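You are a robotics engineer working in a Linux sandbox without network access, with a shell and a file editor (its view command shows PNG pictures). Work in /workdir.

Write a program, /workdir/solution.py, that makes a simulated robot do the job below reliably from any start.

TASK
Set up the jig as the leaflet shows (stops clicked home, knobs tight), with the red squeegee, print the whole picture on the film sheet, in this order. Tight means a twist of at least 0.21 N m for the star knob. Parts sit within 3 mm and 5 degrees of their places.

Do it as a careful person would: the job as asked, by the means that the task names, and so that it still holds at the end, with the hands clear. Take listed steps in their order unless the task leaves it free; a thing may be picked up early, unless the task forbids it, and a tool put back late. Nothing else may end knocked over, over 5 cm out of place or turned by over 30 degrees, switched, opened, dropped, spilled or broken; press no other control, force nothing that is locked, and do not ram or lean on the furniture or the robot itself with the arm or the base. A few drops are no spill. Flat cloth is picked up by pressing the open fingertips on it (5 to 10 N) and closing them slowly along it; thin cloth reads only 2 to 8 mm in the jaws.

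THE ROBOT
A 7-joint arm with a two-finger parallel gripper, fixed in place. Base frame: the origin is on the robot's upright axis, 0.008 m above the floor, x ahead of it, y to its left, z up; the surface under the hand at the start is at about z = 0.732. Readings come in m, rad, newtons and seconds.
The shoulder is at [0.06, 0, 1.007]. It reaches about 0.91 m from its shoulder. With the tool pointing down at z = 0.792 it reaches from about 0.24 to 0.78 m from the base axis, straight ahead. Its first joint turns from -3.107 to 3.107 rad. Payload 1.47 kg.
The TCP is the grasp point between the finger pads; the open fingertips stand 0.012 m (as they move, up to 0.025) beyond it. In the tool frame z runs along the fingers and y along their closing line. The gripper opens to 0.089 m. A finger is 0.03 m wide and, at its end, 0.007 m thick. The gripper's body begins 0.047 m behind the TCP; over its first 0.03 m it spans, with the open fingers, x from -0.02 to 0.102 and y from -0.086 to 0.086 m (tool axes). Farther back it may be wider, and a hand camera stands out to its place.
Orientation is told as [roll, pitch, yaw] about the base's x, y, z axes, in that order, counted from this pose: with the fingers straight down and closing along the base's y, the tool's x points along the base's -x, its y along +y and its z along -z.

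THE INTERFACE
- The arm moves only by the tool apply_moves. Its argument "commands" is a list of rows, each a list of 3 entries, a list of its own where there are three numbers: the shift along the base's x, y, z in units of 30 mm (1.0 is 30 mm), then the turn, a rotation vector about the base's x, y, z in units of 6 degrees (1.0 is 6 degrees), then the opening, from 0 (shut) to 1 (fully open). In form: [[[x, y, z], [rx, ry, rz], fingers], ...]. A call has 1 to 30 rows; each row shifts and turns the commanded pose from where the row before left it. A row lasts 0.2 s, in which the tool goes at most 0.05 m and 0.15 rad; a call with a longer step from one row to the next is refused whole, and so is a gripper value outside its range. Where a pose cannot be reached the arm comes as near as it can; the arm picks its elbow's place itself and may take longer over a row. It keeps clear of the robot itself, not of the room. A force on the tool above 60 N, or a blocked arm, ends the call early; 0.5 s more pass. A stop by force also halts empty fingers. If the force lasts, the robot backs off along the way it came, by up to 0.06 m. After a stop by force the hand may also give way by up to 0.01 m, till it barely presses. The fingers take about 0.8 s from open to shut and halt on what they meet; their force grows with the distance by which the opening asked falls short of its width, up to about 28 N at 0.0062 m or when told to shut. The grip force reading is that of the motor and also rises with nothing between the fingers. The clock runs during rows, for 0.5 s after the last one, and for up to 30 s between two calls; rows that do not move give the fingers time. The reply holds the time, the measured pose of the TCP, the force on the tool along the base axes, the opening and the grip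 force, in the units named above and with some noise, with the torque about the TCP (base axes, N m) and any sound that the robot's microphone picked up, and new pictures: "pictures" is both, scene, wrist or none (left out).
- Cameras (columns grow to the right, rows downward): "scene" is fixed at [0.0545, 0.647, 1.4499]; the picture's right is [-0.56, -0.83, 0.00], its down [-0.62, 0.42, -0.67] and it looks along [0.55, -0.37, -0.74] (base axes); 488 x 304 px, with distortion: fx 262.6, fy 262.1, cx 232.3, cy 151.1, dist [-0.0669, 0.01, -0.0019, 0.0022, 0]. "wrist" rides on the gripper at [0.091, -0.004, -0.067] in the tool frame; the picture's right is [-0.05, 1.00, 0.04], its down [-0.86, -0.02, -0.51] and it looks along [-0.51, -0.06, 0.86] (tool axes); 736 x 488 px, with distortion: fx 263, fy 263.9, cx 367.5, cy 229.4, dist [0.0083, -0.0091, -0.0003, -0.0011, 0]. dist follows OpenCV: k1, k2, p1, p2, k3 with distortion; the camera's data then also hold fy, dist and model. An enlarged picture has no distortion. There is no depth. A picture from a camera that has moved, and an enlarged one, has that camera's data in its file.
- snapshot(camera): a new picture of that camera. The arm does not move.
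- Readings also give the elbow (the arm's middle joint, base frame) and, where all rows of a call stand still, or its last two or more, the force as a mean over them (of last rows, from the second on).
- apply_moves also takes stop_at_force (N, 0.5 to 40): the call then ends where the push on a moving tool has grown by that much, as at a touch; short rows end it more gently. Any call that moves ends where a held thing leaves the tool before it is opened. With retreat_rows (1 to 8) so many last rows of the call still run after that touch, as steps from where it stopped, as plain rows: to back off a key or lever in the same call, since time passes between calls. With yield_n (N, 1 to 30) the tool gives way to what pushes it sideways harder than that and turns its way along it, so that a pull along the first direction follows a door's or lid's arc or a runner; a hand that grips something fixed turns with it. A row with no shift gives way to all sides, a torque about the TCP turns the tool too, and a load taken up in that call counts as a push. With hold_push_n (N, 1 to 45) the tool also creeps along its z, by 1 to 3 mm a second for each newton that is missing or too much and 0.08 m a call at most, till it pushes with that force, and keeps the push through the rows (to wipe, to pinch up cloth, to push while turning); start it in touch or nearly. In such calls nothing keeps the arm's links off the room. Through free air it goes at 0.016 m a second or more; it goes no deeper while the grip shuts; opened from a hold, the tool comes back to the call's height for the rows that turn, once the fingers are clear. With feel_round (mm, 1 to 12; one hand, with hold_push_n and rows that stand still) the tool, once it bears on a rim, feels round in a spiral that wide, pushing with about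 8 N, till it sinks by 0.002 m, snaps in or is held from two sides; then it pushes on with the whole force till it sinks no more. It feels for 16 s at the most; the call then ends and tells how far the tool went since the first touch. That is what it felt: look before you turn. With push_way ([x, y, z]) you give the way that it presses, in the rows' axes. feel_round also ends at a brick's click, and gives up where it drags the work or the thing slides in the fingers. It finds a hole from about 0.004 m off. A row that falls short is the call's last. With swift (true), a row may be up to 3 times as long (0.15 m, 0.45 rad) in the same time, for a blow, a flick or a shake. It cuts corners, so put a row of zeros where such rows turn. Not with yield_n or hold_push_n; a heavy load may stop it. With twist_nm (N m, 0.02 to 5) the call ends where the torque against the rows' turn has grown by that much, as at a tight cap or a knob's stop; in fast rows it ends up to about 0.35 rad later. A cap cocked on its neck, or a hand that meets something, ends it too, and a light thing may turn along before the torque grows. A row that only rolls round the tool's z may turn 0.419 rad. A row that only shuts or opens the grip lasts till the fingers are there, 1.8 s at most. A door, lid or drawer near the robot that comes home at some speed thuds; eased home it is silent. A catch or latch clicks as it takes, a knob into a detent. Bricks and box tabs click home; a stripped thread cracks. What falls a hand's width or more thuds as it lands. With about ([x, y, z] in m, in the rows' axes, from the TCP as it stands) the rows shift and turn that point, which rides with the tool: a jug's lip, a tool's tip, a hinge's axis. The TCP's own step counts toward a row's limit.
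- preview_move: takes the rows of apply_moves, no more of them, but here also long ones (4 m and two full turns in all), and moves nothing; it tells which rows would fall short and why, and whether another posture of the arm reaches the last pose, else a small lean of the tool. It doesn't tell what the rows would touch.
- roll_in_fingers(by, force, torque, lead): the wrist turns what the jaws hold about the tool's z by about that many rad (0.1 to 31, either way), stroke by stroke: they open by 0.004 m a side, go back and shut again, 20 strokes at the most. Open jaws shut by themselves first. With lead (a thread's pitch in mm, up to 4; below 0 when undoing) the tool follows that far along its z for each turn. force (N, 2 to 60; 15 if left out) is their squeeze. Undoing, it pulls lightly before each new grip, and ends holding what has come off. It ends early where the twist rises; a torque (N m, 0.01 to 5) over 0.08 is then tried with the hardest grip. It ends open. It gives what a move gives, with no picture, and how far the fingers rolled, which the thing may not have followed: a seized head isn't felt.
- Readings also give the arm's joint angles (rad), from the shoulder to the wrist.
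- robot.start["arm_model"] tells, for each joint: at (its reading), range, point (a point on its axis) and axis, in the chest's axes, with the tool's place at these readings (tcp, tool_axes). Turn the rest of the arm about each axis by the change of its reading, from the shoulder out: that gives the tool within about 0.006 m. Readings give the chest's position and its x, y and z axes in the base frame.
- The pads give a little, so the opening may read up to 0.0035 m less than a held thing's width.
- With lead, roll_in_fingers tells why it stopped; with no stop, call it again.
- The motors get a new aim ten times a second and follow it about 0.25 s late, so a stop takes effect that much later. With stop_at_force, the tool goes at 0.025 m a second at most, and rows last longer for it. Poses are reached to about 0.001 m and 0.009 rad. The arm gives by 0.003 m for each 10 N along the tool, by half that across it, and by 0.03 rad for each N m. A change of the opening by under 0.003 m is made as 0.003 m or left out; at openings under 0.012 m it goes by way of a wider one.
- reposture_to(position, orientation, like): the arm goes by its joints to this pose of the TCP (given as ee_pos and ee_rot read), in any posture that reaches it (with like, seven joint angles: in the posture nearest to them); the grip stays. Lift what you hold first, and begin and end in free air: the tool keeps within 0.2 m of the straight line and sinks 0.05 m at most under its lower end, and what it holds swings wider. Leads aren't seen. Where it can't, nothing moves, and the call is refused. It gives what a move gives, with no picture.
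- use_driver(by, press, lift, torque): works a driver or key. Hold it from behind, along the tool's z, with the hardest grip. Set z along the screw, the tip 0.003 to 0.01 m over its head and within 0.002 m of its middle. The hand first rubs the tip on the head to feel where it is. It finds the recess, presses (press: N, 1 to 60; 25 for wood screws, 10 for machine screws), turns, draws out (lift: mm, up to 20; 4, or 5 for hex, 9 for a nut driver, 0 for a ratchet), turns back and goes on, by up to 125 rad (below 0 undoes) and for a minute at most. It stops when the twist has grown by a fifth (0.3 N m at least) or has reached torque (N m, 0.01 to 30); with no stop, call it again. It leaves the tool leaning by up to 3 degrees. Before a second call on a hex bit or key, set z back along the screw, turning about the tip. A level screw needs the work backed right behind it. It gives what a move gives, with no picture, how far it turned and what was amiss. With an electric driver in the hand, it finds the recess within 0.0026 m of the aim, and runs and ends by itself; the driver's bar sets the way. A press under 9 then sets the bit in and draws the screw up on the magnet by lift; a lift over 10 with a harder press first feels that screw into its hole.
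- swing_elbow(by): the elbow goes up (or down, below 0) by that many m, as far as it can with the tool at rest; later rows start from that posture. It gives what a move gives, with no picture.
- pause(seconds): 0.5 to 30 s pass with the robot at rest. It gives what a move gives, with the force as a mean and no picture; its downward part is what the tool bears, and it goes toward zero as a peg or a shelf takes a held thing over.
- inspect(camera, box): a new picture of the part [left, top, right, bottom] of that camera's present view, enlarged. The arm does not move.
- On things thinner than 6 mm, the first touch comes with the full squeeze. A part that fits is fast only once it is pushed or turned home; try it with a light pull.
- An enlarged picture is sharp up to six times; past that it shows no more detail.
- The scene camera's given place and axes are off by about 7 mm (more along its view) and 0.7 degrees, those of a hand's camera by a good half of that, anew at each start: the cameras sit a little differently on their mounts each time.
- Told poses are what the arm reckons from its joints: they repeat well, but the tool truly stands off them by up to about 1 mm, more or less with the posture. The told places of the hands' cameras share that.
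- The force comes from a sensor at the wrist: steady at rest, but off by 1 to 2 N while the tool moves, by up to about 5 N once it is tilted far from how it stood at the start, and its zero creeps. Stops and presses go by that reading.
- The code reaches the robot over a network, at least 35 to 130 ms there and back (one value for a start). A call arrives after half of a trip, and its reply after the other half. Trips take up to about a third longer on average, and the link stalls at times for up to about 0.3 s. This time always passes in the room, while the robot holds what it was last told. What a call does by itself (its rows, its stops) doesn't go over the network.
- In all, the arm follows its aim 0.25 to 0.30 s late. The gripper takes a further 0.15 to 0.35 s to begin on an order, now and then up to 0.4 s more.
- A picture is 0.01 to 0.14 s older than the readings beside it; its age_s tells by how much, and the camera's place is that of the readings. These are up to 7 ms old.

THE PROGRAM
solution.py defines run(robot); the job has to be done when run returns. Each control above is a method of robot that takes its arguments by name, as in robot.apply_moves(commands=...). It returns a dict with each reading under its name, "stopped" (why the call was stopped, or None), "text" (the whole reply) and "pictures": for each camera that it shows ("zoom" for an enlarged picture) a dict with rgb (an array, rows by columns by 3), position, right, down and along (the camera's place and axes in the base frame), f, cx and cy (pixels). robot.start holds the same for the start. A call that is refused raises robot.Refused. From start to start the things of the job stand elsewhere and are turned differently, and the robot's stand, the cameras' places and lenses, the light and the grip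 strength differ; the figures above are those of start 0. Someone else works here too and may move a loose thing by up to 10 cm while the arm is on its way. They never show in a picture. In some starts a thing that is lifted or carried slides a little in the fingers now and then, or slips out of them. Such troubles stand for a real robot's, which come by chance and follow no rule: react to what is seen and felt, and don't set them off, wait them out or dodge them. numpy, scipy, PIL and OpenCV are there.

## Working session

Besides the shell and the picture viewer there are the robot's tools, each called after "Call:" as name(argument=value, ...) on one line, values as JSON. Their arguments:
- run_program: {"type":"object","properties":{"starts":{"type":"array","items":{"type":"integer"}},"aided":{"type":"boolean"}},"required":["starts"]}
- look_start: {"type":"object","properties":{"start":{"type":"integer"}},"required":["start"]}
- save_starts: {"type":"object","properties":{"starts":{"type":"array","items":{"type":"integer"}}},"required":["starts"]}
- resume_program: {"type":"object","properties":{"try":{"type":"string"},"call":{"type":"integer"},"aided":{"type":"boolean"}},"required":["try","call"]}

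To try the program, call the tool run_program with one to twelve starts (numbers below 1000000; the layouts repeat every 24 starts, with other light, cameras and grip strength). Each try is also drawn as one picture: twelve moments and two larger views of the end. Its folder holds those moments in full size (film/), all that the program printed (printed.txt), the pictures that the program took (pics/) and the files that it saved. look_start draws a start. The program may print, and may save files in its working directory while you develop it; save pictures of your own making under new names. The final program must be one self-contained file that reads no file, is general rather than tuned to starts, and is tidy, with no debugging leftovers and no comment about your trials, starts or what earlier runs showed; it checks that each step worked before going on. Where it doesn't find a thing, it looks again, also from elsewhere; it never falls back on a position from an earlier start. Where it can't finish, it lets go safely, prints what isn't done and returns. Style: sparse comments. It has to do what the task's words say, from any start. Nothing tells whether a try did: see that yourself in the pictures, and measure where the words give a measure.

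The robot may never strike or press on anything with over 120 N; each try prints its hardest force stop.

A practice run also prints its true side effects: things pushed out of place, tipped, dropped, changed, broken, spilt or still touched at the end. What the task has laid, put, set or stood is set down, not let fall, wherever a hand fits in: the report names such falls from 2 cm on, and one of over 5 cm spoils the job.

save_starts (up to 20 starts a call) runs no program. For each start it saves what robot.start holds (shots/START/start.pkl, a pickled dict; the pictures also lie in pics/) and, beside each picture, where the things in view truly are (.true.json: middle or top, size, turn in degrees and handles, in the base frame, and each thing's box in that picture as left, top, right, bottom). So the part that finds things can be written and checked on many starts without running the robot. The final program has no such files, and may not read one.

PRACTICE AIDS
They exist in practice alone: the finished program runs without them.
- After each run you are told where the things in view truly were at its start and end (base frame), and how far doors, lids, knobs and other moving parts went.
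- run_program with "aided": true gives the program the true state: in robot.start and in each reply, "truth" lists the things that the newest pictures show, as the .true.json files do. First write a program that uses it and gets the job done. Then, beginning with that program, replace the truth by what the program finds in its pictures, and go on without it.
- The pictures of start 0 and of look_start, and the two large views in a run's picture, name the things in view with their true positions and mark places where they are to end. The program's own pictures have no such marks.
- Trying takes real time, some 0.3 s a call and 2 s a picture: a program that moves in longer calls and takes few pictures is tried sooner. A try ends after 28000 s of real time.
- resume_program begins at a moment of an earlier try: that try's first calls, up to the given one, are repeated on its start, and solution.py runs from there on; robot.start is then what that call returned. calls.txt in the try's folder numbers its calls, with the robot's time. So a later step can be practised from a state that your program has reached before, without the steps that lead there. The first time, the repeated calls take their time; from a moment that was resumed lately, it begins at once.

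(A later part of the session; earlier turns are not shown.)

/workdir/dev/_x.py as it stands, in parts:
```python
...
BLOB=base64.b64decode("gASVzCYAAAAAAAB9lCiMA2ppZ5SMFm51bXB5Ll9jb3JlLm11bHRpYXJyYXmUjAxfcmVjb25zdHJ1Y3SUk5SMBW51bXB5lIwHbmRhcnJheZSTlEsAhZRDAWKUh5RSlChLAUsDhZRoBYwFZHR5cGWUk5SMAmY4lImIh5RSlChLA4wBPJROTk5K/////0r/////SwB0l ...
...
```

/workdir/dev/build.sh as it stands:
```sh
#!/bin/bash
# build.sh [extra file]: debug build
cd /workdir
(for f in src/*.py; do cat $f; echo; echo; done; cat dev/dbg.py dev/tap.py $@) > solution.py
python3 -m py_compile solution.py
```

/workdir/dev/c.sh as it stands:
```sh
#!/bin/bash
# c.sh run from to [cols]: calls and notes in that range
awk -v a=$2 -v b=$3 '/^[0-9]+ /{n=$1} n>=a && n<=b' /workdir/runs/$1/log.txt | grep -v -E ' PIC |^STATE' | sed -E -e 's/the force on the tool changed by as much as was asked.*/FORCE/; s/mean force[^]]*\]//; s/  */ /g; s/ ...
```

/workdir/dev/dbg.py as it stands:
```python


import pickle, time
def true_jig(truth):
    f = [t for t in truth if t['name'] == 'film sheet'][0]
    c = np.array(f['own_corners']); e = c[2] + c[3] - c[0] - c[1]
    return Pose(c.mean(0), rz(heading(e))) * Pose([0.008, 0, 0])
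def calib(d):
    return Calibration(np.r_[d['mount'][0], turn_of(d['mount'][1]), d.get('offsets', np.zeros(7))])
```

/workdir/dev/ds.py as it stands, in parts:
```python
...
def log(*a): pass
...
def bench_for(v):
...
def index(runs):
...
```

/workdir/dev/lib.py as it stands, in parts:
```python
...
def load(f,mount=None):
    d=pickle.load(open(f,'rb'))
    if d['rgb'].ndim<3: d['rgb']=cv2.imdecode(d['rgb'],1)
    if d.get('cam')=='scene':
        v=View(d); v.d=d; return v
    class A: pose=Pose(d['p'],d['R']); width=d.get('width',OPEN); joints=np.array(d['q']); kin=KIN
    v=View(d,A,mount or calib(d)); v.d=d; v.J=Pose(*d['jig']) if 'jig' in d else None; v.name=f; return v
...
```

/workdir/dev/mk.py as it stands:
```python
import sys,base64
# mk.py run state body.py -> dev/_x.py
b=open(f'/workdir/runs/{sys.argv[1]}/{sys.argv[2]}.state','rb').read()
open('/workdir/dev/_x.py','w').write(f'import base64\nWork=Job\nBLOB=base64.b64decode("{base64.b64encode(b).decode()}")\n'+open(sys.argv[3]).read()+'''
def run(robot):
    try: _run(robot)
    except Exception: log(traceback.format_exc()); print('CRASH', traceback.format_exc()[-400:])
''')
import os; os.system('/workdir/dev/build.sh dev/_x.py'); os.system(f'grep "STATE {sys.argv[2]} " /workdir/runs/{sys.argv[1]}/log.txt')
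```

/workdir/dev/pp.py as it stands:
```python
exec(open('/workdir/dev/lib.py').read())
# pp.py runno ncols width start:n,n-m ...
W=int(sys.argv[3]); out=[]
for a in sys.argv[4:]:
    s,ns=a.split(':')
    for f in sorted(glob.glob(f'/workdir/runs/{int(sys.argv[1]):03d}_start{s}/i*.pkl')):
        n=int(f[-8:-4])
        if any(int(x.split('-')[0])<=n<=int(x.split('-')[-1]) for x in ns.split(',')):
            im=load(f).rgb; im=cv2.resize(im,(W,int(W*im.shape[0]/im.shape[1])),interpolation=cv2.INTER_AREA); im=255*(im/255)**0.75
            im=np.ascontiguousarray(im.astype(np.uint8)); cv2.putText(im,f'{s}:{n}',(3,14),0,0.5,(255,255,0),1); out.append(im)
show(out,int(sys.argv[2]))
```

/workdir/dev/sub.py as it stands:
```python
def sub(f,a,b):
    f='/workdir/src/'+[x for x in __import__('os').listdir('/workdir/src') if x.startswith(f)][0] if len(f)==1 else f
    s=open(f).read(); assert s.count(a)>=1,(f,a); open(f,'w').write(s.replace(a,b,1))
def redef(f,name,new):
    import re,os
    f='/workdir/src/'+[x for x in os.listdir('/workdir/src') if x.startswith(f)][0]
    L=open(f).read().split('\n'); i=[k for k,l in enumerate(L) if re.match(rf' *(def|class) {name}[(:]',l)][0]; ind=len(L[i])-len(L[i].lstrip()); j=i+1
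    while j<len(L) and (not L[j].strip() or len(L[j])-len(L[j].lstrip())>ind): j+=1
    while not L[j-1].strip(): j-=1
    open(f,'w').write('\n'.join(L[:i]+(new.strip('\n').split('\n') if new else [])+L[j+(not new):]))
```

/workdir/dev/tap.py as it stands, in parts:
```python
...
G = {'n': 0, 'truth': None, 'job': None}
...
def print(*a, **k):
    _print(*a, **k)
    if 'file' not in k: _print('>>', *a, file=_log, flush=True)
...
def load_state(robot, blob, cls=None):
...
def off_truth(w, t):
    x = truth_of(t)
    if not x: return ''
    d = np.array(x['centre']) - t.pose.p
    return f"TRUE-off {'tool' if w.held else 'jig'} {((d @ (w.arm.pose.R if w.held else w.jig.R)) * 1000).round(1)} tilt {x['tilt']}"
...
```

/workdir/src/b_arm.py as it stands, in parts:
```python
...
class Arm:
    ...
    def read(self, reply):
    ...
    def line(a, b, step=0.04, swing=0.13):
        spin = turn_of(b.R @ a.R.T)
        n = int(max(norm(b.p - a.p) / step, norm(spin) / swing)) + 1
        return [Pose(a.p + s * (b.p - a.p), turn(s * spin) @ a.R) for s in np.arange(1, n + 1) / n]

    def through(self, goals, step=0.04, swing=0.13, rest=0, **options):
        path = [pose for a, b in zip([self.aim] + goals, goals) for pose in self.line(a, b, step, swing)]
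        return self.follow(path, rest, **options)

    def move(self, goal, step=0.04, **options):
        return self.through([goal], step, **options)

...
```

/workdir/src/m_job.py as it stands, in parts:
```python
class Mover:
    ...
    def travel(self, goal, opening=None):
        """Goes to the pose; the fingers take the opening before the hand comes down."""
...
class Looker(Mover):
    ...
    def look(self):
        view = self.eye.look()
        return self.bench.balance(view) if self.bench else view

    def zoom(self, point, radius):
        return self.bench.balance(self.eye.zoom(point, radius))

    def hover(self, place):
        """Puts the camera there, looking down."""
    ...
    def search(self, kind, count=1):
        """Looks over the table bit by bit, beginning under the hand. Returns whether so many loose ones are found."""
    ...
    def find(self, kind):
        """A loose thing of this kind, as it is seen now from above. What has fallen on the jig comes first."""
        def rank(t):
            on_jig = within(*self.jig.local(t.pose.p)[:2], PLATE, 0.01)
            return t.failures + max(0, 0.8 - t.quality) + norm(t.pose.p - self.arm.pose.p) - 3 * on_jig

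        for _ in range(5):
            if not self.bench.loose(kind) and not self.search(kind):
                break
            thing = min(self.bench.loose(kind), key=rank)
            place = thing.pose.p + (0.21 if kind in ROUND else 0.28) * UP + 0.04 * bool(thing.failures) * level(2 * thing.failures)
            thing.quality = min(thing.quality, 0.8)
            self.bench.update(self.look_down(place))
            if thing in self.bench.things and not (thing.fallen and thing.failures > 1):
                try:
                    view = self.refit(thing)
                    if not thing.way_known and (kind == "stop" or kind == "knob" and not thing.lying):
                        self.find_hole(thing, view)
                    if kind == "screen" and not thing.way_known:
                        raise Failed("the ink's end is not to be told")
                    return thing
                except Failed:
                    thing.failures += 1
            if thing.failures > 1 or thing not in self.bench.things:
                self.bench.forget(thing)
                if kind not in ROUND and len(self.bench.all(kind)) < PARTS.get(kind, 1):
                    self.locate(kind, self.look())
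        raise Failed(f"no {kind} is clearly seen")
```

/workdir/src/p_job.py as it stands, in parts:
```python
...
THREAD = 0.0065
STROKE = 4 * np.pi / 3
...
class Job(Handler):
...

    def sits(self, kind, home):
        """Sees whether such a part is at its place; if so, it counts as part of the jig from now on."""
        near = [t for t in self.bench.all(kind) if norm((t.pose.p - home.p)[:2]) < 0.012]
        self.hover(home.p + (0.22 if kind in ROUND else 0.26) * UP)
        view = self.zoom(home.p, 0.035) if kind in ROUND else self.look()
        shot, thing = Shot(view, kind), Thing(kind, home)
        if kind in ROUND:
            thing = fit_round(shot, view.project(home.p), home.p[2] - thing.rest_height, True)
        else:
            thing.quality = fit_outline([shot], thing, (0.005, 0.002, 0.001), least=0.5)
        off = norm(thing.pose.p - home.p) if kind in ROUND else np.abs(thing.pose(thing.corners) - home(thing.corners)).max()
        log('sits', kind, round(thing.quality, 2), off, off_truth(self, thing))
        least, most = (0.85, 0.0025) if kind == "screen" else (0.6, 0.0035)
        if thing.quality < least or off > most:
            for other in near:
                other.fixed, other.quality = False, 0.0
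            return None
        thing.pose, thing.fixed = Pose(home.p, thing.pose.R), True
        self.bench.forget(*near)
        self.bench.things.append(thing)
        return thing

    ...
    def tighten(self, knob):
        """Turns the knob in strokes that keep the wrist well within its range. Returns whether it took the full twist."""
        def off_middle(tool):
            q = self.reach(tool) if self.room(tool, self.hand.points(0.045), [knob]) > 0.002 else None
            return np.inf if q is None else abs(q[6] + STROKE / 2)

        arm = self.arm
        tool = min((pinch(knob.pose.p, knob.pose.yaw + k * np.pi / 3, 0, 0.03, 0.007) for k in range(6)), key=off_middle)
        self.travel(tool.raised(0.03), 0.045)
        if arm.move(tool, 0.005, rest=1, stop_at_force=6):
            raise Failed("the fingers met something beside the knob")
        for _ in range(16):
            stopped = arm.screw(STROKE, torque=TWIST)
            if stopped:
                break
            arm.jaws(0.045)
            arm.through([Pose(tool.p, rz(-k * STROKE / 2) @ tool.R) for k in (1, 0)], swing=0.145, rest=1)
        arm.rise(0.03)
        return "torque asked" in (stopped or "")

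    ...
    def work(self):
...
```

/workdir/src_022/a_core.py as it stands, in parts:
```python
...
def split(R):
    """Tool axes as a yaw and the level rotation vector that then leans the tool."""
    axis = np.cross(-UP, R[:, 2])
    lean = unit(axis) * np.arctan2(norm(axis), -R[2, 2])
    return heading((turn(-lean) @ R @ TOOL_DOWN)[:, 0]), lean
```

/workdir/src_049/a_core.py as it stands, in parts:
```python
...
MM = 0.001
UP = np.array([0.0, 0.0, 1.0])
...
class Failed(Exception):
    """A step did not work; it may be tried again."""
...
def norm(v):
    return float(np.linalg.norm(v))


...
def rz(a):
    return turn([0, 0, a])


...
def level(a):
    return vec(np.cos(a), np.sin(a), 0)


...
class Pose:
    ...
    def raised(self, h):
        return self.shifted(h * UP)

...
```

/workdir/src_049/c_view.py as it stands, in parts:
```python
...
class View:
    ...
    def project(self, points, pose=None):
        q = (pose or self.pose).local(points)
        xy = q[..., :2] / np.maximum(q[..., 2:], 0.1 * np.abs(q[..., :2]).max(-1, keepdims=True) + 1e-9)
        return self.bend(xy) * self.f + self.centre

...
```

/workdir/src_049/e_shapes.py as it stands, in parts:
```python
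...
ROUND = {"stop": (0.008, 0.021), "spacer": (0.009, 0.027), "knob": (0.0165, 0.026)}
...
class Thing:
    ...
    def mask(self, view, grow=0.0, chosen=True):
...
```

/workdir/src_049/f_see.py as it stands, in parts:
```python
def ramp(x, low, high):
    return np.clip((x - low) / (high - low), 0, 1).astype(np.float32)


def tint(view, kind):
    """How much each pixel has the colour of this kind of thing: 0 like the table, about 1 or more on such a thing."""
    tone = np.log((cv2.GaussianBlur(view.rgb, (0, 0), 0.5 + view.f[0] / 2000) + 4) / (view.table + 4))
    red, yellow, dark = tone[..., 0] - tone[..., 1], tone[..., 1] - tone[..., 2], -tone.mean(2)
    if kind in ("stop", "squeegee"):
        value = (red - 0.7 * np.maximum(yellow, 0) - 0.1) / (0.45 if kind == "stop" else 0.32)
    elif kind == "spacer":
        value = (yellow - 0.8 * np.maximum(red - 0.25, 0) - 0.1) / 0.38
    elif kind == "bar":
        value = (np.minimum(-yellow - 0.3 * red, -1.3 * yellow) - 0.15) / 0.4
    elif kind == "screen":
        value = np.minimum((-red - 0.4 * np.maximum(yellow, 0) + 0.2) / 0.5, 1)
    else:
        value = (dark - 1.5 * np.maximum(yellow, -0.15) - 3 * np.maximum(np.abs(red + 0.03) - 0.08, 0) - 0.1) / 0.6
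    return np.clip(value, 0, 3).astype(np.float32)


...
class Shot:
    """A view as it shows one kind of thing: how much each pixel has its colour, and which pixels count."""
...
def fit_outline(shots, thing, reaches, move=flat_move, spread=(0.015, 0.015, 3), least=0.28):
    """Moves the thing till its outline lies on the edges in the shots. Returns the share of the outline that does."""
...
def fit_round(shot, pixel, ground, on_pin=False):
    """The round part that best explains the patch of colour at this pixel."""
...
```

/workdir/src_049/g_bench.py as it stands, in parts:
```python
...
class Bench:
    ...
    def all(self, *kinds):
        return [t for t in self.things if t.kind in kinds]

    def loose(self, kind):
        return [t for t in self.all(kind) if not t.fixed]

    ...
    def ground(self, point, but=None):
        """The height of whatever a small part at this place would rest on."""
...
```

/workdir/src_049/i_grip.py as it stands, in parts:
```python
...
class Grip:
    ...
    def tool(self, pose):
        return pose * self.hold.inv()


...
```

```bash
cd /workdir && cat dev/lib.py | head -70; ls runs | sed 's/_start.*//' | sort | uniq -c | tail -15; du -sh runs; cat dev/ev2.py
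```

```text
import glob,sys,os,json
for _f in sorted(glob.glob('/workdir/src/*.py'))+['/workdir/dev/dbg.py']:
    exec(compile(open(_f).read(),_f,'exec'))
np.set_printoptions(suppress=True,precision=4,linewidth=180,legacy='1.25')
KIN=Kinematics(pickle.load(open('/workdir/shots/0/start.pkl','rb')))
def load(f,mount=None):
    d=pickle.load(open(f,'rb'))
    if d['rgb'].ndim<3: d['rgb']=cv2.imdecode(d['rgb'],1)
    if d.get('cam')=='scene':
        v=View(d); v.d=d; return v
    class A: pose=Pose(d['p'],d['R']); width=d.get('width',OPEN); joints=np.array(d['q']); kin=KIN
    v=View(d,A,mount or calib(d)); v.d=d; v.J=Pose(*d['jig']) if 'jig' in d else None; v.name=f; return v
def show(ims,nc=1,out='/workdir/v/a.png'):
    ims=[np.clip(i if i.ndim==3 else np.dstack([i]*3),0,255).astype(np.uint8)[:,:,::-1] for i in ims]
    h=max(i.shape[0] for i in ims); w=max(i.shape[1] for i in ims)
    ims=[np.pad(i,((0,h-i.shape[0]),(0,w-i.shape[1]),(0,0))) for i in ims]
    while len(ims)%nc: ims.append(ims[0]*0)
    cv2.imwrite(out,np.vstack([np.hstack(ims[i:i+nc]) for i in range(0,len(ims),nc)]))
def dots(im,px,c=(0,255,0),r=1):
    for p in np.reshape(px,(-1,2)): cv2.circle(im,tuple(int(v) for v in np.round(np.clip(p,-9999,9999)*16)),int(r*16),c,-1,cv2.LINE_AA,4)
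    return im
def views(run): return [load(f) for f in sorted(glob.glob(f'/workdir/runs/{run}/i*.pkl'))]
def grid(v,F,hx,hy,cell,g=0.01,gain=1.4):
    xs=np.arange(-round(hx/cell),round(hx/cell)+1)*cell; ys=np.arange(-round(hy/cell),round(hy/cell)+1)*cell
    im=v.plan(F,xs,ys)[0]*gain
    for i,x in enumerate(xs):
        if abs(wrap(x,g))<cell/2: im[i,::(6 if abs(x)>1e-6 else 2)]=(0,255,0)
    for i,x in enumerate(ys):
        if abs(wrap(x,g))<cell/2: im[::(6 if abs(x)>1e-6 else 2),i]=(0,255,0)
    return im
def tr(v,name): return [t for t in v.d['truth'] if name in t['name']]
def tpose(t): return Pose(t['centre'],rz(np.radians(t['yaw'])))
def offline(path,cls):
    cwd=os.getcwd(); os.chdir('/tmp'); exec(open('/workdir/dev/tap.py').read(),globals()); os.chdir(cwd)
    globals()['log']=_print; globals()['print']=_print
    blob=open(path,'rb').read()
    class R: start=pickle.loads(blob)['start']; Refused=ValueError
    return load_state(R,blob,cls)
      4 036
      8 037
      6 038
      2 039
      5 040
      4 041
      1 042
      1 043
      1 044
      1 045
      6 046
      4 047
      1 048
      1 049
     12 050
7.9G	runs
import os; os.environ['OMP_NUM_THREADS']=os.environ['OPENBLAS_NUM_THREADS']='1'
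exec(open('/workdir/dev/ds.py').read())
cv2.setNumThreads(1)
# ev2.py kinds whats stride [thr]
W,Z=pickle.load(open('/workdir/dev/index.pkl','rb')); kinds=sys.argv[1].split(','); whats=sys.argv[2].split(','); THR=float((sys.argv+[.7])[4])
K={}
for run in {os.path.dirname(f) for f,_ in Z}:
    for n,k in re.findall(r'PIC (i\d+)\n(?:fit|sits) (\w+)',open(run+'/log.txt').read()): K[f'{run}/{n}.pkl']=k
def crop(v,t,label):
    h=95; px=v.project(t.pose(t.corners)); lo,hi=np.clip(px.min(0),0,v.size),np.clip(px.max(0),0,v.size); c=(lo+hi)/2; z=1.6*h/max((hi-lo).max(),20)
    M=np.float32([[z,0,h-z*c[0]],[0,z,h-z*c[1]]]); a=np.ascontiguousarray(cv2.warpAffine(255*(v.rgb/255)**.7,M,(2*h,2*h)).astype(np.uint8))
    dots(a,(v.project(t.pose((t.mesh_border(v) if t.kind=='screen' else t.outline(v,50))[0]))-c)*z+h,(0,255,0),.5)
    cv2.putText(a,label,(1,10),0,.4,(0,0,255),1); cv2.putText(a,v.name.split('/')[-2].replace('_start',':')[1:]+':'+v.name[-8:-4].lstrip('0'),(1,2*h-3),0,.4,(0,0,255),1); return a
def one(a):
    f,what=a; kind=K[f]; v=load(f); B,T=bench_for(v); mine=[t for t in v.d['truth'] if t['kind']==kind and (t in T or what=='sits')]
    if not mine: return
    t=min(mine,key=lambda t:norm(v.project(t['c'])-v.size/2) if kind in ROUND else norm((t['c']-(v.pose.p if what in('refit','sits') else v.tool.p))[:2])); c=t['c']
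    B.forget(*[o for o in B.all(kind) if norm(o.pose.p-c)<.02 or kind=='squeegee'])
    if kind in ROUND:
        if norm(v.project(c)-v.size/2)>.25*v.size[0] or what=='sits' and min(norm((v.J.local(c)-h)[:2]) for h in STUDS+PINS)>.004: return
        x=Thing(kind,Pose(c)); shot=Shot(v,kind,None if what=='sits' else B.unhidden(v,x))
        if shot.cover(x)[0]<.5: return
        e=fit_round(shot,v.project(c),c[2]-ROUND[kind][1]/2 if t['tilt']<3 else B.ground(c),what=='sits')
    else:
        if abs(t['tilt']-90*(kind=='squeegee'))>3: return
        es=[]
        for flip in (0,np.pi)[:1+(kind=='screen')]:
            e=Thing(kind,Pose(c,rz(np.radians(t['yaw']+90)+flip))); shot=Shot(v,kind,None if what=='sits' else B.unhidden(v,e))
            if shot.cover(e)[0]<.3: return
            e.quality=fit_outline([shot],e,(.005,.002,.001),least=.5 if what=='sits' else .28); es.append(e)
        e=max(es,key=lambda e:e.quality)
    d=norm(np.cross(e.pose.p-c,unit(c-v.pose.p))); tilt=np.degrees(np.arccos(e.pose.R[2,2])); bad=kind in ROUND and abs(tilt-t['tilt'])>12 and (kind=='knob' or abs(180-tilt-t['tilt'])>12)
    return kind,what,e.quality,d,bad,crop(v,e,f"{what} {e.quality:.2f} d{d*1000:.1f} t{t['tilt']}/{tilt:.0f}") if e.quality<THR or d>.003 or bad else None,(f[:-9],what,tuple((c*100).round()))
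A=[(f,w.split('/')[-1]) for f,w in Z if K.get(f) in kinds and w.split('/')[-1] in whats and '035_start13' not in f][::int(sys.argv[3])]
with multiprocessing.Pool(2) as P: R=[x for x in P.map(one,A,4) if x]
for k in kinds:
  for w in whats:
    r=[x for x in R if x[:2]==(k,w)]
    if r: print(k,w,len(r),'q',np.percentile([x[2] for x in r],[0,5,25,50]).round(2),'d',np.percentile([x[3]*1000 for x in r],[50,90,100]).round(1),'badtilt',sum(x[4] for x in r))
C=list({x[6]:x[5] for x in sorted(R,key=lambda x:x[2]) if x[5] is not None}.values())[:32]
if C: show(C,8)
```

```bash
cd /workdir && python3 dev/ds.py 036 037 038 040 046 050 && cat > dev/hue.py <<'EOF'
exec(open('/workdir/dev/ds.py').read())
W,Z=pickle.load(open('/workdir/dev/index.pkl','rb'))
K={}
for run in {os.path.dirname(f) for f,_ in Z}:
    for n,k in re.findall(r'PIC (i\d+)\n(?:fit|sits) (\w+)',open(run+'/log.txt').read()): K[f'{run}/{n}.pkl']=k
D={}
for f,w in Z:
    kind=K.get(f)
    if kind not in ('stop','spacer') or not w.endswith('refit'): continue
    key=(int(f.split('start')[1].split('/')[0]),kind)
    if len(D.get(key,[]))>=2: continue
    v=load(f); B,T=bench_for(v); mine=[t for t in T if t['kind']==kind]
    if not mine: continue
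    t=min(mine,key=lambda t:norm(v.project(t['c'])-v.size/2)); c=t['c']
    e=fit_round(Shot(v,kind),v.project(c),B.ground(c)); m=ndimage.binary_erosion(e.mask(v),iterations=8)&(v.clear>0)
    px=cv2.GaussianBlur(v.rgb,(0,0),1.2)[m]
    if len(px)>200: D.setdefault(key,[]).append((v.table,px[np.random.choice(len(px),150)]))
pickle.dump(D,open('/workdir/dev/hue.pkl','wb'))
import matplotlib
EOF
python3 dev/hue.py 2>&1 | tail -1
cat > /tmp/h2.py <<'EOF'
import pickle,numpy as np,cv2
D=pickle.load(open('/workdir/dev/hue.pkl','rb'))
im=np.full((600,1400,3),255,np.uint8)
def A(px,t):
    tone=np.log((px+4)/(t+4)); return tone[:,0]-tone[:,1],tone[:,1]-tone[:,2]
def B(px,t):
    c=(px+4)/(t+4); return 2*(c[:,0]-c[:,1])/c.max(1),2*(c[:,1]-c[:,2])/c.max(1)
for (s,k),L in sorted(D.items()):
    for t,px in L:
        for o,F in ((100,A),(800,B)):
            r,y=F(px,t)
            for a,b in zip(r,y): cv2.circle(im,(int(o+a*300),int(500-b*300)),1,(255,0,0) if (s,k)==(129,'stop') else (0,160,0) if s==129 else (0,0,255) if k=='stop' else (0,200,255),-1)
    t,px=L[0]
    if k=='stop': print(s,t.round(),np.median(px,0).round(),np.median(D[s,'spacer'][0][1],0).round() if (s,'spacer') in D else '')
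for o in (100,800):
    for g in np.arange(0,2.1,.5): cv2.line(im,(int(o+g*300),0),(int(o+g*300),600),(120,120,120)); cv2.line(im,(o-100,int(500-g*300)),(o+600,int(500-g*300)),(120,120,120))
cv2.imwrite('/workdir/v/a.png',im)
EOF
python3 /tmp/h2.py | cut -c1-70
```

```text
1340 2289 Counter({'recheck': 850, 'sits': 637, 'refit': 603, 'has_slid': 199})
ModuleNotFoundError: No module named 'matplotlib'
0 [146. 123. 114.] [151.  35.  44.] [228. 160.  81.]
1 [141. 133. 110.] [156.  52.  40.] [210. 152.  58.]
3 [127. 109.  85.] [159.  44.  46.] [241. 234.  88.]
5 [159. 151. 131.] [179.  64.  57.] [225. 183.  76.]
7 [121. 135. 108.] [113.  40.  24.] [181. 158.  69.]
8 [139. 127. 107.] [166.  43.  27.] [227. 208.  98.]
9 [117. 123. 113.] [149.  54.  28.] [213. 222.  97.]
10 [140. 143. 118.] [160.  41.  45.] [232. 215.  76.]
11 [159. 136. 114.] [209.  60.  50.] [254. 207.  42.]
12 [118. 114. 101.] [126.  37.  32.] [96. 84. 27.]
13 [158. 150. 136.] [149.  55.  61.] [135. 103.  45.]
18 [181. 185. 153.] [142.  55.  39.] [254. 253.  97.]
20 [162. 143. 121.] [141.  45.  20.] [179. 131.  44.]
21 [129. 116. 102.] [178.  48.  59.] [205. 158.  46.]
22 [122. 114. 103.] [133.  42.  30.] [114.  92.  27.]
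23 [138. 120.  99.] [166.  47.  47.] [219. 170.  42.]
97 [140. 127. 116.] [118.  46.  27.] [240. 181.  72.]
99 [161. 157. 124.] [149.  47.  26.] [234. 219.  80.]
100 [151. 147. 114.] [160.  45.  26.] [254. 212.  73.]
101 [185. 190. 162.] [176.  54.  52.] [206. 181.  80.]
106 [141. 137. 109.] [144.  43.  34.] [254. 254.  89.]
107 [108.  96.  80.] [121.  36.  24.] [193. 164.  56.]
122 [116. 115.  86.] [137.  31.  45.] [204. 144.  36.]
126 [152. 142. 124.] [124.  45.  21.] [224. 191.  63.]
127 [102. 101.  79.] [111.  38.  22.] [131. 103.  35.]
128 [174. 148. 126.] [187.  55.  54.] [253. 223. 113.]
129 [131. 116. 103.] [112.  36.  11.] 
132 [138. 133. 101.] [118.  38.  20.] [158. 121.  25.]
133 [165. 160. 149.] [185.  60.  43.] [176. 128.  62.]
134 [161. 163. 148.] [149.  49.  70.] [196. 156.  62.]
135 [135. 120. 115.] [117.  40.  44.] [198. 153.  68.]
136 [121. 116. 101.] [142.  43.  38.] [212. 165.  85.]
138 [150. 154. 140.] [158.  52.  55.] [254. 230. 113.]
139 [160. 151. 114.] [163.  56.  25.] [254. 252.  88.]
```

View /workdir/v/a.png

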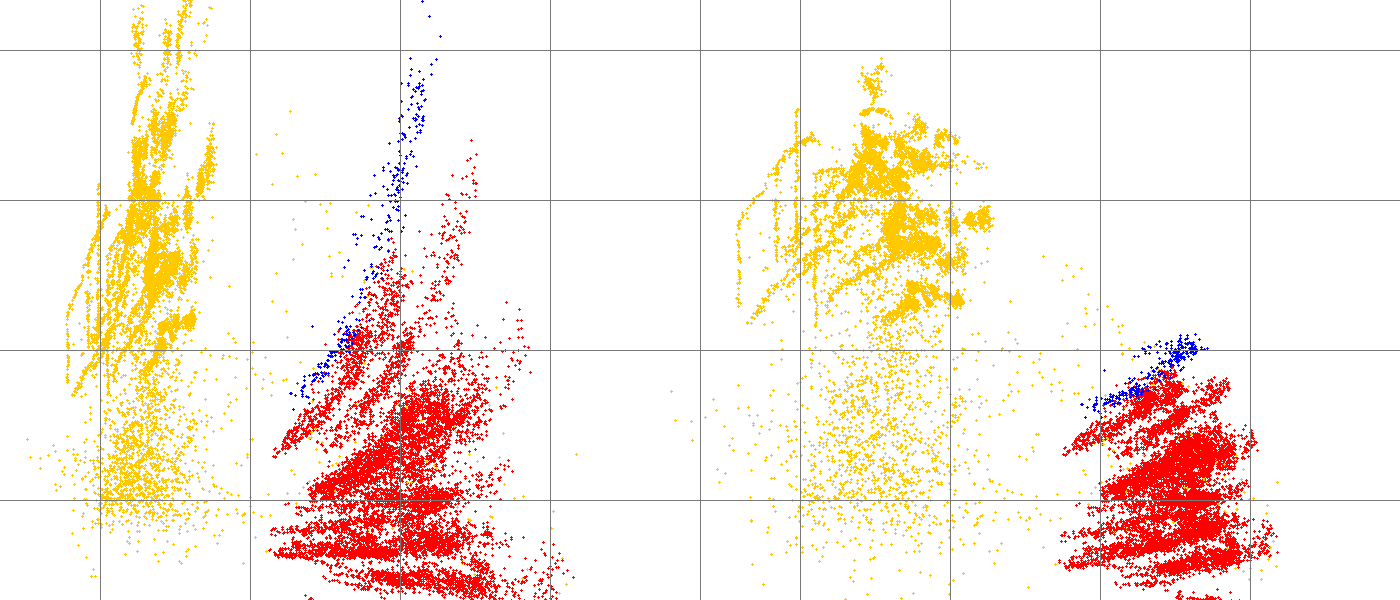

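```bash
cd /workdir && cp -r src src_050b && (python3 dev/ev.py stop 5; python3 dev/ev2.py stop,squeegee refit,sits,has_slid 2) 2>&1 | tail -8
python3 - <<'EOF'
exec(open('/workdir/dev/sub.py').read())
sub('f','''        value = (red - 0.7 * np.maximum(yellow, 0) - 0.1) / (0.45 if kind == "stop" else 0.32)''',
'''        amber = np.exp(-red) - np.exp(-red - yellow)
        value = (red - 0.9 * np.maximum(amber, 0) - 0.1) / (0.45 if kind == "stop" else 0.32)''')
EOF
(python3 dev/ev2.py stop,squeegee refit,sits,has_slid 2; cp v/a.png v/b.png; python3 dev/ev.py stop 5) 2>&1 | tail -8
```

```text
stop 138 missed 0 zero 0 pct [0.89 0.92 0.94] false>.62 2 >.5 3 t 0.1
/workdir/dev/ev2.py:32: RuntimeWarning: invalid value encountered in arccos
  d=norm(np.cross(e.pose.p-c,unit(c-v.pose.p))); tilt=np.degrees(np.arccos(e.pose.R[2,2])); bad=kind in ROUND and abs(tilt-t['tilt'])>12 and (kind=='knob' or abs(180-tilt-t['tilt'])>12)
/workdir/dev/ev2.py:32: RuntimeWarning: invalid value encountered in arccos
  d=norm(np.cross(e.pose.p-c,unit(c-v.pose.p))); tilt=np.degrees(np.arccos(e.pose.R[2,2])); bad=kind in ROUND and abs(tilt-t['tilt'])>12 and (kind=='knob' or abs(180-tilt-t['tilt'])>12)
stop refit 120 q [0.5  0.89 0.94 0.95] d [ 0.8  1.4 15.8] badtilt 1
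stop sits 59 q [0.76 0.97 0.98 0.98] d [0.8 1.3 1.6] badtilt 0
squeegee has_slid 39 q [0.   0.92 0.94 0.97] d [0.8 1.2 3.4] badtilt 0
/workdir/dev/ev2.py:32: RuntimeWarning: invalid value encountered in arccos
  d=norm(np.cross(e.pose.p-c,unit(c-v.pose.p))); tilt=np.degrees(np.arccos(e.pose.R[2,2])); bad=kind in ROUND and abs(tilt-t['tilt'])>12 and (kind=='knob' or abs(180-tilt-t['tilt'])>12)
/workdir/dev/ev2.py:32: RuntimeWarning: invalid value encountered in arccos
  d=norm(np.cross(e.pose.p-c,unit(c-v.pose.p))); tilt=np.degrees(np.arccos(e.pose.R[2,2])); bad=kind in ROUND and abs(tilt-t['tilt'])>12 and (kind=='knob' or abs(180-tilt-t['tilt'])>12)
stop refit 120 q [0.85 0.88 0.94 0.95] d [0.8 1.4 2.1] badtilt 0
stop sits 59 q [0.97 0.98 0.98 0.98] d [0.8 1.3 1.6] badtilt 0
squeegee has_slid 39 q [0.   0.91 0.94 0.98] d [0.8 1.2 3.4] badtilt 0
stop 138 missed 0 zero 0 pct [0.89 0.93 0.94] false>.62 2 >.5 5 t 0.1
```

View /workdir/v/b.png

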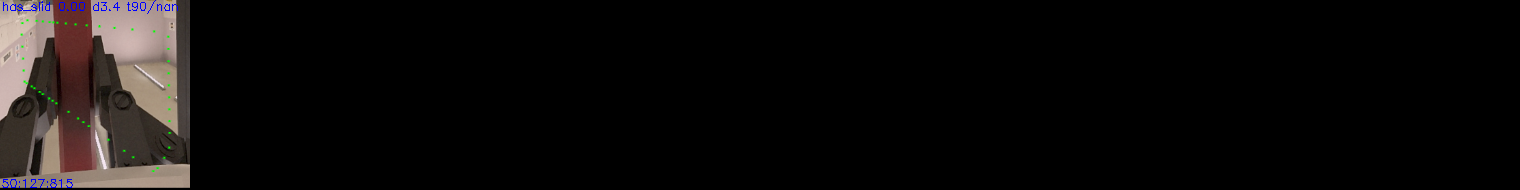

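```bash
cd /workdir && cp v/a.png v/c.png && python3 dev/pp.py 050 3 400 128:290 && grep -n "sits spacer\|FAILED" runs/050_start128/log.txt | head -12
```

```text
290:sits spacer 0.99 0.0005118703882661329 TRUE-off jig [ 0.6 -1.2  0.4] tilt 0
318:sits spacer 0.96 0.0009675474059935526 TRUE-off jig [0.4 0.2 0.4] tilt 0
345:sits spacer 0.98 0.00041407518018657315 TRUE-off jig [ 0.2 -1.7  0.4] tilt 0
372:sits spacer 0.38 0.0008206200582353584 TRUE-off jig [ 0.4 -0.9  0.4] tilt 0
373:FAILED mount the spacer is not at its place
381:sits spacer 0.41 0.0008288720707853656 TRUE-off jig [ 0.4 -0.9  0.4] tilt 0
463:FAILED mount no spacer is clearly seen
471:sits spacer 0.43 0.0007140960255246866 TRUE-off jig [ 0.3 -1.   0.4] tilt 0
543:FAILED mount no spacer is clearly seen
551:sits spacer 0.41 0.0006640648833370658 TRUE-off jig [ 0.3 -1.   0.4] tilt 0
623:FAILED mount no spacer is clearly seen
631:sits spacer 0.41 0.0007072295464237608 TRUE-off jig [ 0.3 -1.   0.4] tilt 0
```

View /workdir/v/a.png

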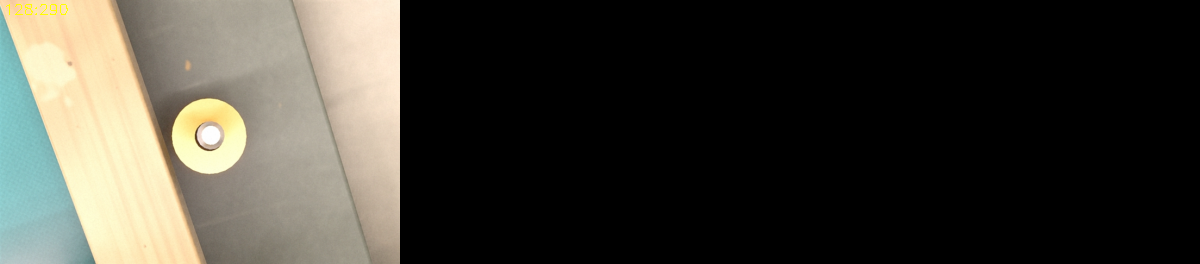

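```bash
cd /workdir && (python3 dev/ev.py spacer 5; python3 dev/ev2.py spacer refit,sits 1) 2>&1 | grep -v "arccos" | tail -4
python3 - <<'EOF'
exec(open('/workdir/dev/sub.py').read())
sub('f','''        value = (yellow - 0.8 * np.maximum(red - 0.25, 0) - 0.1) / 0.38''',
'''        glare = ramp(view.rgb[..., 1], 225, 255)
        value = (yellow + 0.2 * glare - 0.8 * np.maximum(red - 0.25, 0) - 0.1) / 0.38''')
EOF
(python3 dev/ev2.py spacer refit,sits 1; cp v/a.png v/b.png; python3 dev/ev.py spacer 5) 2>&1 | grep -v "arccos" | tail -4
```

```text
spacer 238 missed 5 zero 2 pct [0.78 0.85 0.94] false>.62 5 >.5 15 t 0.2
spacer refit 192 q [0.35 0.85 0.98 0.98] d [0.8 1.3 1.8] badtilt 0
spacer sits 152 q [0.37 0.98 0.98 0.99] d [0.8 1.3 1.8] badtilt 0
spacer refit 192 q [0.74 0.86 0.98 0.98] d [0.8 1.3 1.8] badtilt 0
spacer sits 152 q [0.9  0.98 0.98 0.99] d [0.8 1.3 1.8] badtilt 0
spacer 238 missed 5 zero 2 pct [0.78 0.86 0.94] false>.62 5 >.5 18 t 0.21
```

```bash
cd /workdir && cat src/i_grip.py | head -60; grep -n "def fit_knob" -A24 src_049/p_job.py; cat dev/res.py
```

```text
LEANS = (0, 0.25, -0.25, 0.5, -0.5, 0.8)


class Grip:
    """A way to hold a thing: `hold` is its pose in the tool frame, `axes` how it is to stand from this grip."""

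    def __init__(self, thing, tool, width, cost, rough=False):
        self.hold, self.width, self.rough = tool.inv() * thing.pose, width, rough
        self.cost = cost + sum(np.exp(-4 * norm(turn_of(tool.R @ bad.T)) ** 2) for bad in thing.bad_grips)
        self.opening = width + 0.014
        self.axes = upright(thing.pose.R)

    def tool(self, pose):
        return pose * self.hold.inv()


def plain_grips(thing):
    """Grips from above, with the hand leaning more or less about its closing line."""
    if thing.kind not in ROUND:
        thing = copy.copy(thing)
        thing.pose = Pose(thing.pose.p, upright(thing.pose.R))
    pose, both = thing.pose, vec(0, np.pi)
    if thing.kind == "screen":
        ways = [(pose([0, y, 0.001]), pose.yaw + both, 0.025, 0.009, (0, -0.015, 0.015, -0.03, 0.03), 0) for y in (-0.1025, 0.1025)]
        ways.append((pose([-0.1325, 0, 0.001]), pose.yaw + both + np.pi / 2, 0.025, 0.009, (0,), 0.5))
    elif thing.kind == "bar":
        ways = [(pose.p, pose.yaw + both, 0.04, 0.003, (0, -0.01, 0.01, -0.02, 0.02, -0.035, 0.035, -0.055, 0.055), 0)]
    elif thing.kind == "squeegee":
        ways = [(pose([0, 0, 0.033]), pose.yaw + both + np.pi / 2, 0.022, 0.016, (0,), 0)]
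    elif thing.lying:
        radius, height = ROUND[thing.kind]
        yaws = heading(pose.R[:, 2]) + both
        ways = [(pose.p, yaws, 2 * radius, thing.rest_height - 0.0023, (0, -0.006, 0.006, -0.011, 0.011), 0),
                (pose.p, yaws + np.pi / 2, height, thing.rest_height - 0.003, (0, -0.006, 0.006, -0.011, 0.011), 0.3)]
    elif thing.kind == "knob" and thing.upside_down:
        ways = [(pose.p + 0.005 * UP, pose.yaw + np.arange(0.5, 6) * np.pi / 3, 0.018, 0.007, (0,), 0)]
    elif thing.kind == "knob":
        ways = [(pose([0, 0, 0.008]), pose.yaw + np.arange(6) * np.pi / 3, 0.029, 0.014, (0,), 0)]
    else:
        radius, height = ROUND[thing.kind]
        ways = [(pose.p + (height / 2 - 0.008) * UP, np.arange(12) * np.pi / 6, 2 * radius, 0.008, (0, -0.008, 0.008), 0)]
    return [Grip(thing, pinch(point, yaw, lean, width, below, aside), width, cost + abs(lean) + 25 * abs(aside))
            for point, yaws, width, below, asides, cost in ways for yaw in yaws for aside in asides for lean in LEANS]


def raising_grips(thing):
    """Slanting grips on a lying part, from which a quarter turn of the wrist stands it up."""
    radius, height = ROUND[thing.kind]
    pose, grips = thing.pose, []
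    for end in (1, -1) if thing.kind == "spacer" else (1,):
        point, yaw = pose([0, 0, end * (height / 2 - 0.0045)]), heading(end * pose.R[:, 2])
        below = min(point[2] - pose.p[2] + thing.rest_height - 0.0012, 0.011)
        for flip, lean, cost in ((0, 1.0, 0), (0, 0.87, 0.2), (np.pi, -0.52, 0.3)):
            width = np.ptp(pose(thing.corners) @ level(yaw + np.pi / 2))
            grips.append(Grip(thing, pinch(point, yaw + flip, lean, width, below), width, cost))
            grips[-1].axes = upright(pose.R, end * UP)
    return grips


def toppling_grips(thing):
119:    def fit_knob(self, home):
120-        arm, knob = self.arm, self.mount("knob", home, self.put_round)
121-        tools = [pinch(home.p, knob.pose.yaw + k * np.pi / 3, 0, 0.03, 0.007) for k in range(6)]
122-        tool = self.nearest(tools, self.hand.points(0.045), 0.002, [knob])
123-        self.travel(tool.raised(0.03), 0.045)
124-        if arm.move(tool, 0.005, rest=1, stop_at_force=6):
125-            raise Failed("the fingers met something beside the knob")
126-        for _ in range(4):
127-            stopped = arm.screw(31, torque=TWIST)
128-            if stopped:
129-                break
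130-        arm.rise(0.03)
131-        seated = home.raised(-0.0065)
132-        height = self.press(self.poke(home.p + knob.rest_height * UP).raised(-0.0065), 3)
133-        arm.rise(0.02)
134-        log('knob top', height)
135-        knob.pose = seated.raised(height)
136-        if "torque asked" not in (stopped or "") or abs(height) > 0.003:
137-            raise Failed("the knob is not tight")
138-
139-    def square_screen(self, home):
140-        """Pushes the screen up to its stops from within, if it has left them."""
141-        arm = self.arm
142-        for _ in range(3):
143-            if self.sits("screen", home):
def _run(robot):
    w=load_state(robot,BLOB); w.arm.aim=w.arm.pose; w.arm.opening=w.arm.width
    name,step,args=next(x for k,x in enumerate(w.steps()) if k==K); log('STEP',K,name)
    print(w.attempt(step,args(),TRIES))
```

```bash
cd /workdir && python3 - <<'EOF'
exec(open('/workdir/dev/sub.py').read())
sub('p','''        self.travel(tool.raised(0.03), 0.045)
        if arm.move(tool, 0.005, rest=1, stop_at_force=6):
            raise Failed("the fingers met something beside the knob")
        for _ in range(16):
''','''        if off_middle(tool) > 1:
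            raise Failed("the hand has no room at the knob")
        self.travel(tool.raised(0.03), 0.045)
        if arm.move(tool, 0.005, rest=1, stop_at_force=6):
            raise Failed("the fingers met something beside the knob")
        for turns in np.arange(1, 17) * STROKE / (2 * np.pi):
''')
sub('p','''            arm.through([Pose(tool.p, rz(-k * STROKE / 2) @ tool.R) for k in (1, 0)], swing=0.145, rest=1)
''','''            back = tool.raised(-min(turns * MM, THREAD))
            arm.through([Pose(back.p, rz(-STROKE / 2) @ back.R), back], swing=0.145, rest=1)
''')
sub('p','''    def sits(self, kind, home):
        """Sees whether such a part is at its place; if so, it counts as part of the jig from now on."""
        near = [t for t in self.bench.all(kind) if norm((t.pose.p - home.p)[:2]) < 0.012]
        self.hover(home.p + (0.22 if kind in ROUND else 0.26) * UP)
        view = self.zoom(home.p, 0.035) if kind in ROUND else self.look()
        shot, thing = Shot(view, kind), Thing(kind, home)
        if kind in ROUND:
            thing = fit_round(shot, view.project(home.p), home.p[2] - thing.rest_height, True)
        else:
            thing.quality = fit_outline([shot], thing, (0.005, 0.002, 0.001), least=0.5)
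        off = norm(thing.pose.p - home.p) if kind in ROUND else np.abs(thing.pose(thing.corners) - home(thing.corners)).max()
        log('sits', kind, round(thing.quality, 2), off, off_truth(self, thing))
        least, most = (0.85, 0.0025) if kind == "screen" else (0.6, 0.0035)
''','''    def fit_at(self, kind, home, aside):
        """The part that best fits what is seen at its place, from above or from so far aside."""
        thing = Thing(kind, home)
        self.hover(home([aside, 0, 0.22 if kind in ROUND else 0.26]))
        if kind in ROUND:
            view = self.zoom(home.p, 0.035)
            return fit_round(Shot(view, kind), view.project(home.p), home.p[2] - thing.rest_height, True)
        thing.quality = fit_outline([Shot(self.look(), kind)], thing, (0.005, 0.002, 0.001), least=0.5)
        return thing

    def sits(self, kind, home):
        """Sees whether such a part is at its place; if so, it counts as part of the jig from now on."""
        near = [t for t in self.bench.all(kind) if norm((t.pose.p - home.p)[:2]) < 0.012]
        least, most = (0.85, 0.0025) if kind == "screen" else (0.6, 0.0035)
        thing = self.fit_at(kind, home, 0.0)
        if thing.quality < least:
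            thing = self.fit_at(kind, home, -0.06)
        off = norm(thing.pose.p - home.p) if kind in ROUND else np.abs(thing.pose(thing.corners) - home(thing.corners)).max()
        log('sits', kind, round(thing.quality, 2), off, off_truth(self, thing))
''')
sub('m','''        for _ in range(5):
            if not self.bench.loose(kind) and not self.search(kind):
                break
            thing = min(self.bench.loose(kind), key=rank)
            place = thing.pose.p + (0.21 if kind in ROUND else 0.28) * UP + 0.04 * bool(thing.failures) * level(2 * thing.failures)
''','''        for misses in range(5):
            if not self.bench.loose(kind) and not self.search(kind):
                break
            thing = min(self.bench.loose(kind), key=rank)
            misses += thing.failures
            place = thing.pose.p + (0.21 if kind in ROUND else 0.28) * UP + 0.05 * bool(misses) * level(2 * misses)
''')
EOF
grep -n "STATE s1[2-6]" runs/050_start134/log.txt runs/050_start127/log.txt; dev/c.sh 050_start134 468 476 200
cat > /tmp/body.py <<'EOF'
def _run(robot):
    w=load_state(robot,BLOB); G['from']=12; w.work()
EOF
python3 dev/mk.py 050_start134 s12 /tmp/body.py
```

```text
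runs/050_start134/log.txt:433:STATE s12 after call 328
runs/050_start134/log.txt:479:STATE s13 after call 365
runs/050_start134/log.txt:526:STATE s14 after call 403
runs/050_start134/log.txt:573:STATE s15 after call 441
runs/050_start127/log.txt:541:STATE s12 after call 421
runs/050_start127/log.txt:607:STATE s13 after call 475
runs/050_start127/log.txt:657:STATE s14 after call 515
runs/050_start127/log.txt:704:STATE s15 after call 553
runs/050_start127/log.txt:774:STATE s16 after call 611
468 1269s travel/climb n2 p [-84.9 -127.1 103.7] F [0.6 -0.5 -0.2] w44.6 g0.0 
469 1272s through n8 stop_at=6 p [-85.7 -127.3 73.4] F [0.5 -0.5 0.] w44.6 g0.1
470 1340s screw roll_in_fingers by=31 lead=1.0 torque=0.3 p [-86.1 -126.9 70.3] F [0.4 -0.6 -0.3] w42.8 g0.1 fingers rolled: 21.136 strokes: 7
471 1405s screw roll_in_fingers by=31 lead=1.0 torque=0.3 p [-85.1 -126.5 69.7] F [0.1 -0.5 -0.3] w43.6 g0.1 fingers rolled: 12.741 strokes: 5
472 1444s screw roll_in_fingers by=31 lead=1.0 torque=0.3 p [-84.9 -126.9 70.6] F [0.4 -0.4 -0.5] w42.8 g0.2 fingers rolled: 3.77 strokes: 4 stopped: the twist at the wrist rose to the torque asked fo
473 1445s rise/through n5 p [-85.6 -127.1 101.2] F [0.3 -0.6 -0.8] w42.8 g0.0 
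FAILED fit_knob no clear way
476 1447s jaws n1 p [-85.6 -127.1 101.1] F [0.3 -0.6 -0.8] w42.8 g0.0 
STATE s12 after call 328
```

Call:
resume_program(try="050_start134", call=328, aided=true)

```text
start 134: the program ran to its end; ended at 1830 s after 450 calls; force stops 0; side effects: none; picture: runs/056_start134/film.png
truly, at the start (base frame, m): teal printing screen middle [0.475, 0.517, 0.761], turned -11.0 degrees; brass spacer middle [0.419, -0.106, 0.762], turned -72.0 degrees; brass spacer middle [0.451, -0.311, 0.762], turned -16.0 degrees; brass spacer middle [0.313, -0.059, 0.762], turned 15.0 degrees; brass spacer middle [0.308, -0.336, 0.762], turned 71.0 degrees; clamp bar middle [0.376, -0.201, 0.753], turned -113.0 degrees; clamp bar middle [0.536, -0.358, 0.753], turned -85.0 degrees; register stop middle [0.465, -0.11, 0.756], turned -167.0 degrees; register stop middle [0.621, 0.026, 0.756], turned -81.0 degrees; star knob middle [0.548, -0.071, 0.761], turned 20.0 degrees; star knob middle [0.713, -0.131, 0.761], turned -52.0 degrees; star knob middle [0.272, -0.073, 0.761], turned 61.0 degrees; star knob middle [0.509, -0.136, 0.761], turned -96.0 degrees; red squeegee middle [0.579, -0.174, 0.805], turned -90.0 degrees; film sheet middle [0.427, 0.127, 0.766], its own corners [[0.317, 0.212, 0.766], [0.317, 0.042, 0.766], [0.537, 0.042, 0.766], [0.537, 0.212, 0.766]], 100% lying open
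truly, at the end (base frame, m): teal printing screen middle [0.434, 0.128, 0.789], turned -91.0 degrees; brass spacer middle [0.519, 0.0, 0.78], turned -35.0 degrees; brass spacer middle [0.349, -0.001, 0.78], turned 41.0 degrees; clamp bar middle [0.434, 0.254, 0.798], turned -90.0 degrees; clamp bar middle [0.435, 0.0, 0.81], turned -90.0 degrees; star knob middle [0.52, 0.254, 0.815], turned 140.0 degrees; star knob middle [0.713, -0.131, 0.761], turned -52.0 degrees; star knob middle [0.276, -0.071, 0.761], turned 61.0 degrees; star knob middle [0.35, 0.254, 0.815], turned 167.0 degrees; red squeegee middle [0.579, -0.174, 0.805], turned -90.0 degrees; film sheet middle [0.427, 0.127, 0.766], its own corners [[0.317, 0.212, 0.766], [0.317, 0.042, 0.766], [0.537, 0.042, 0.766], [0.537, 0.212, 0.766]], 100% lying open
Not done (the knob did not go on): knob 3, knob 4, print
```

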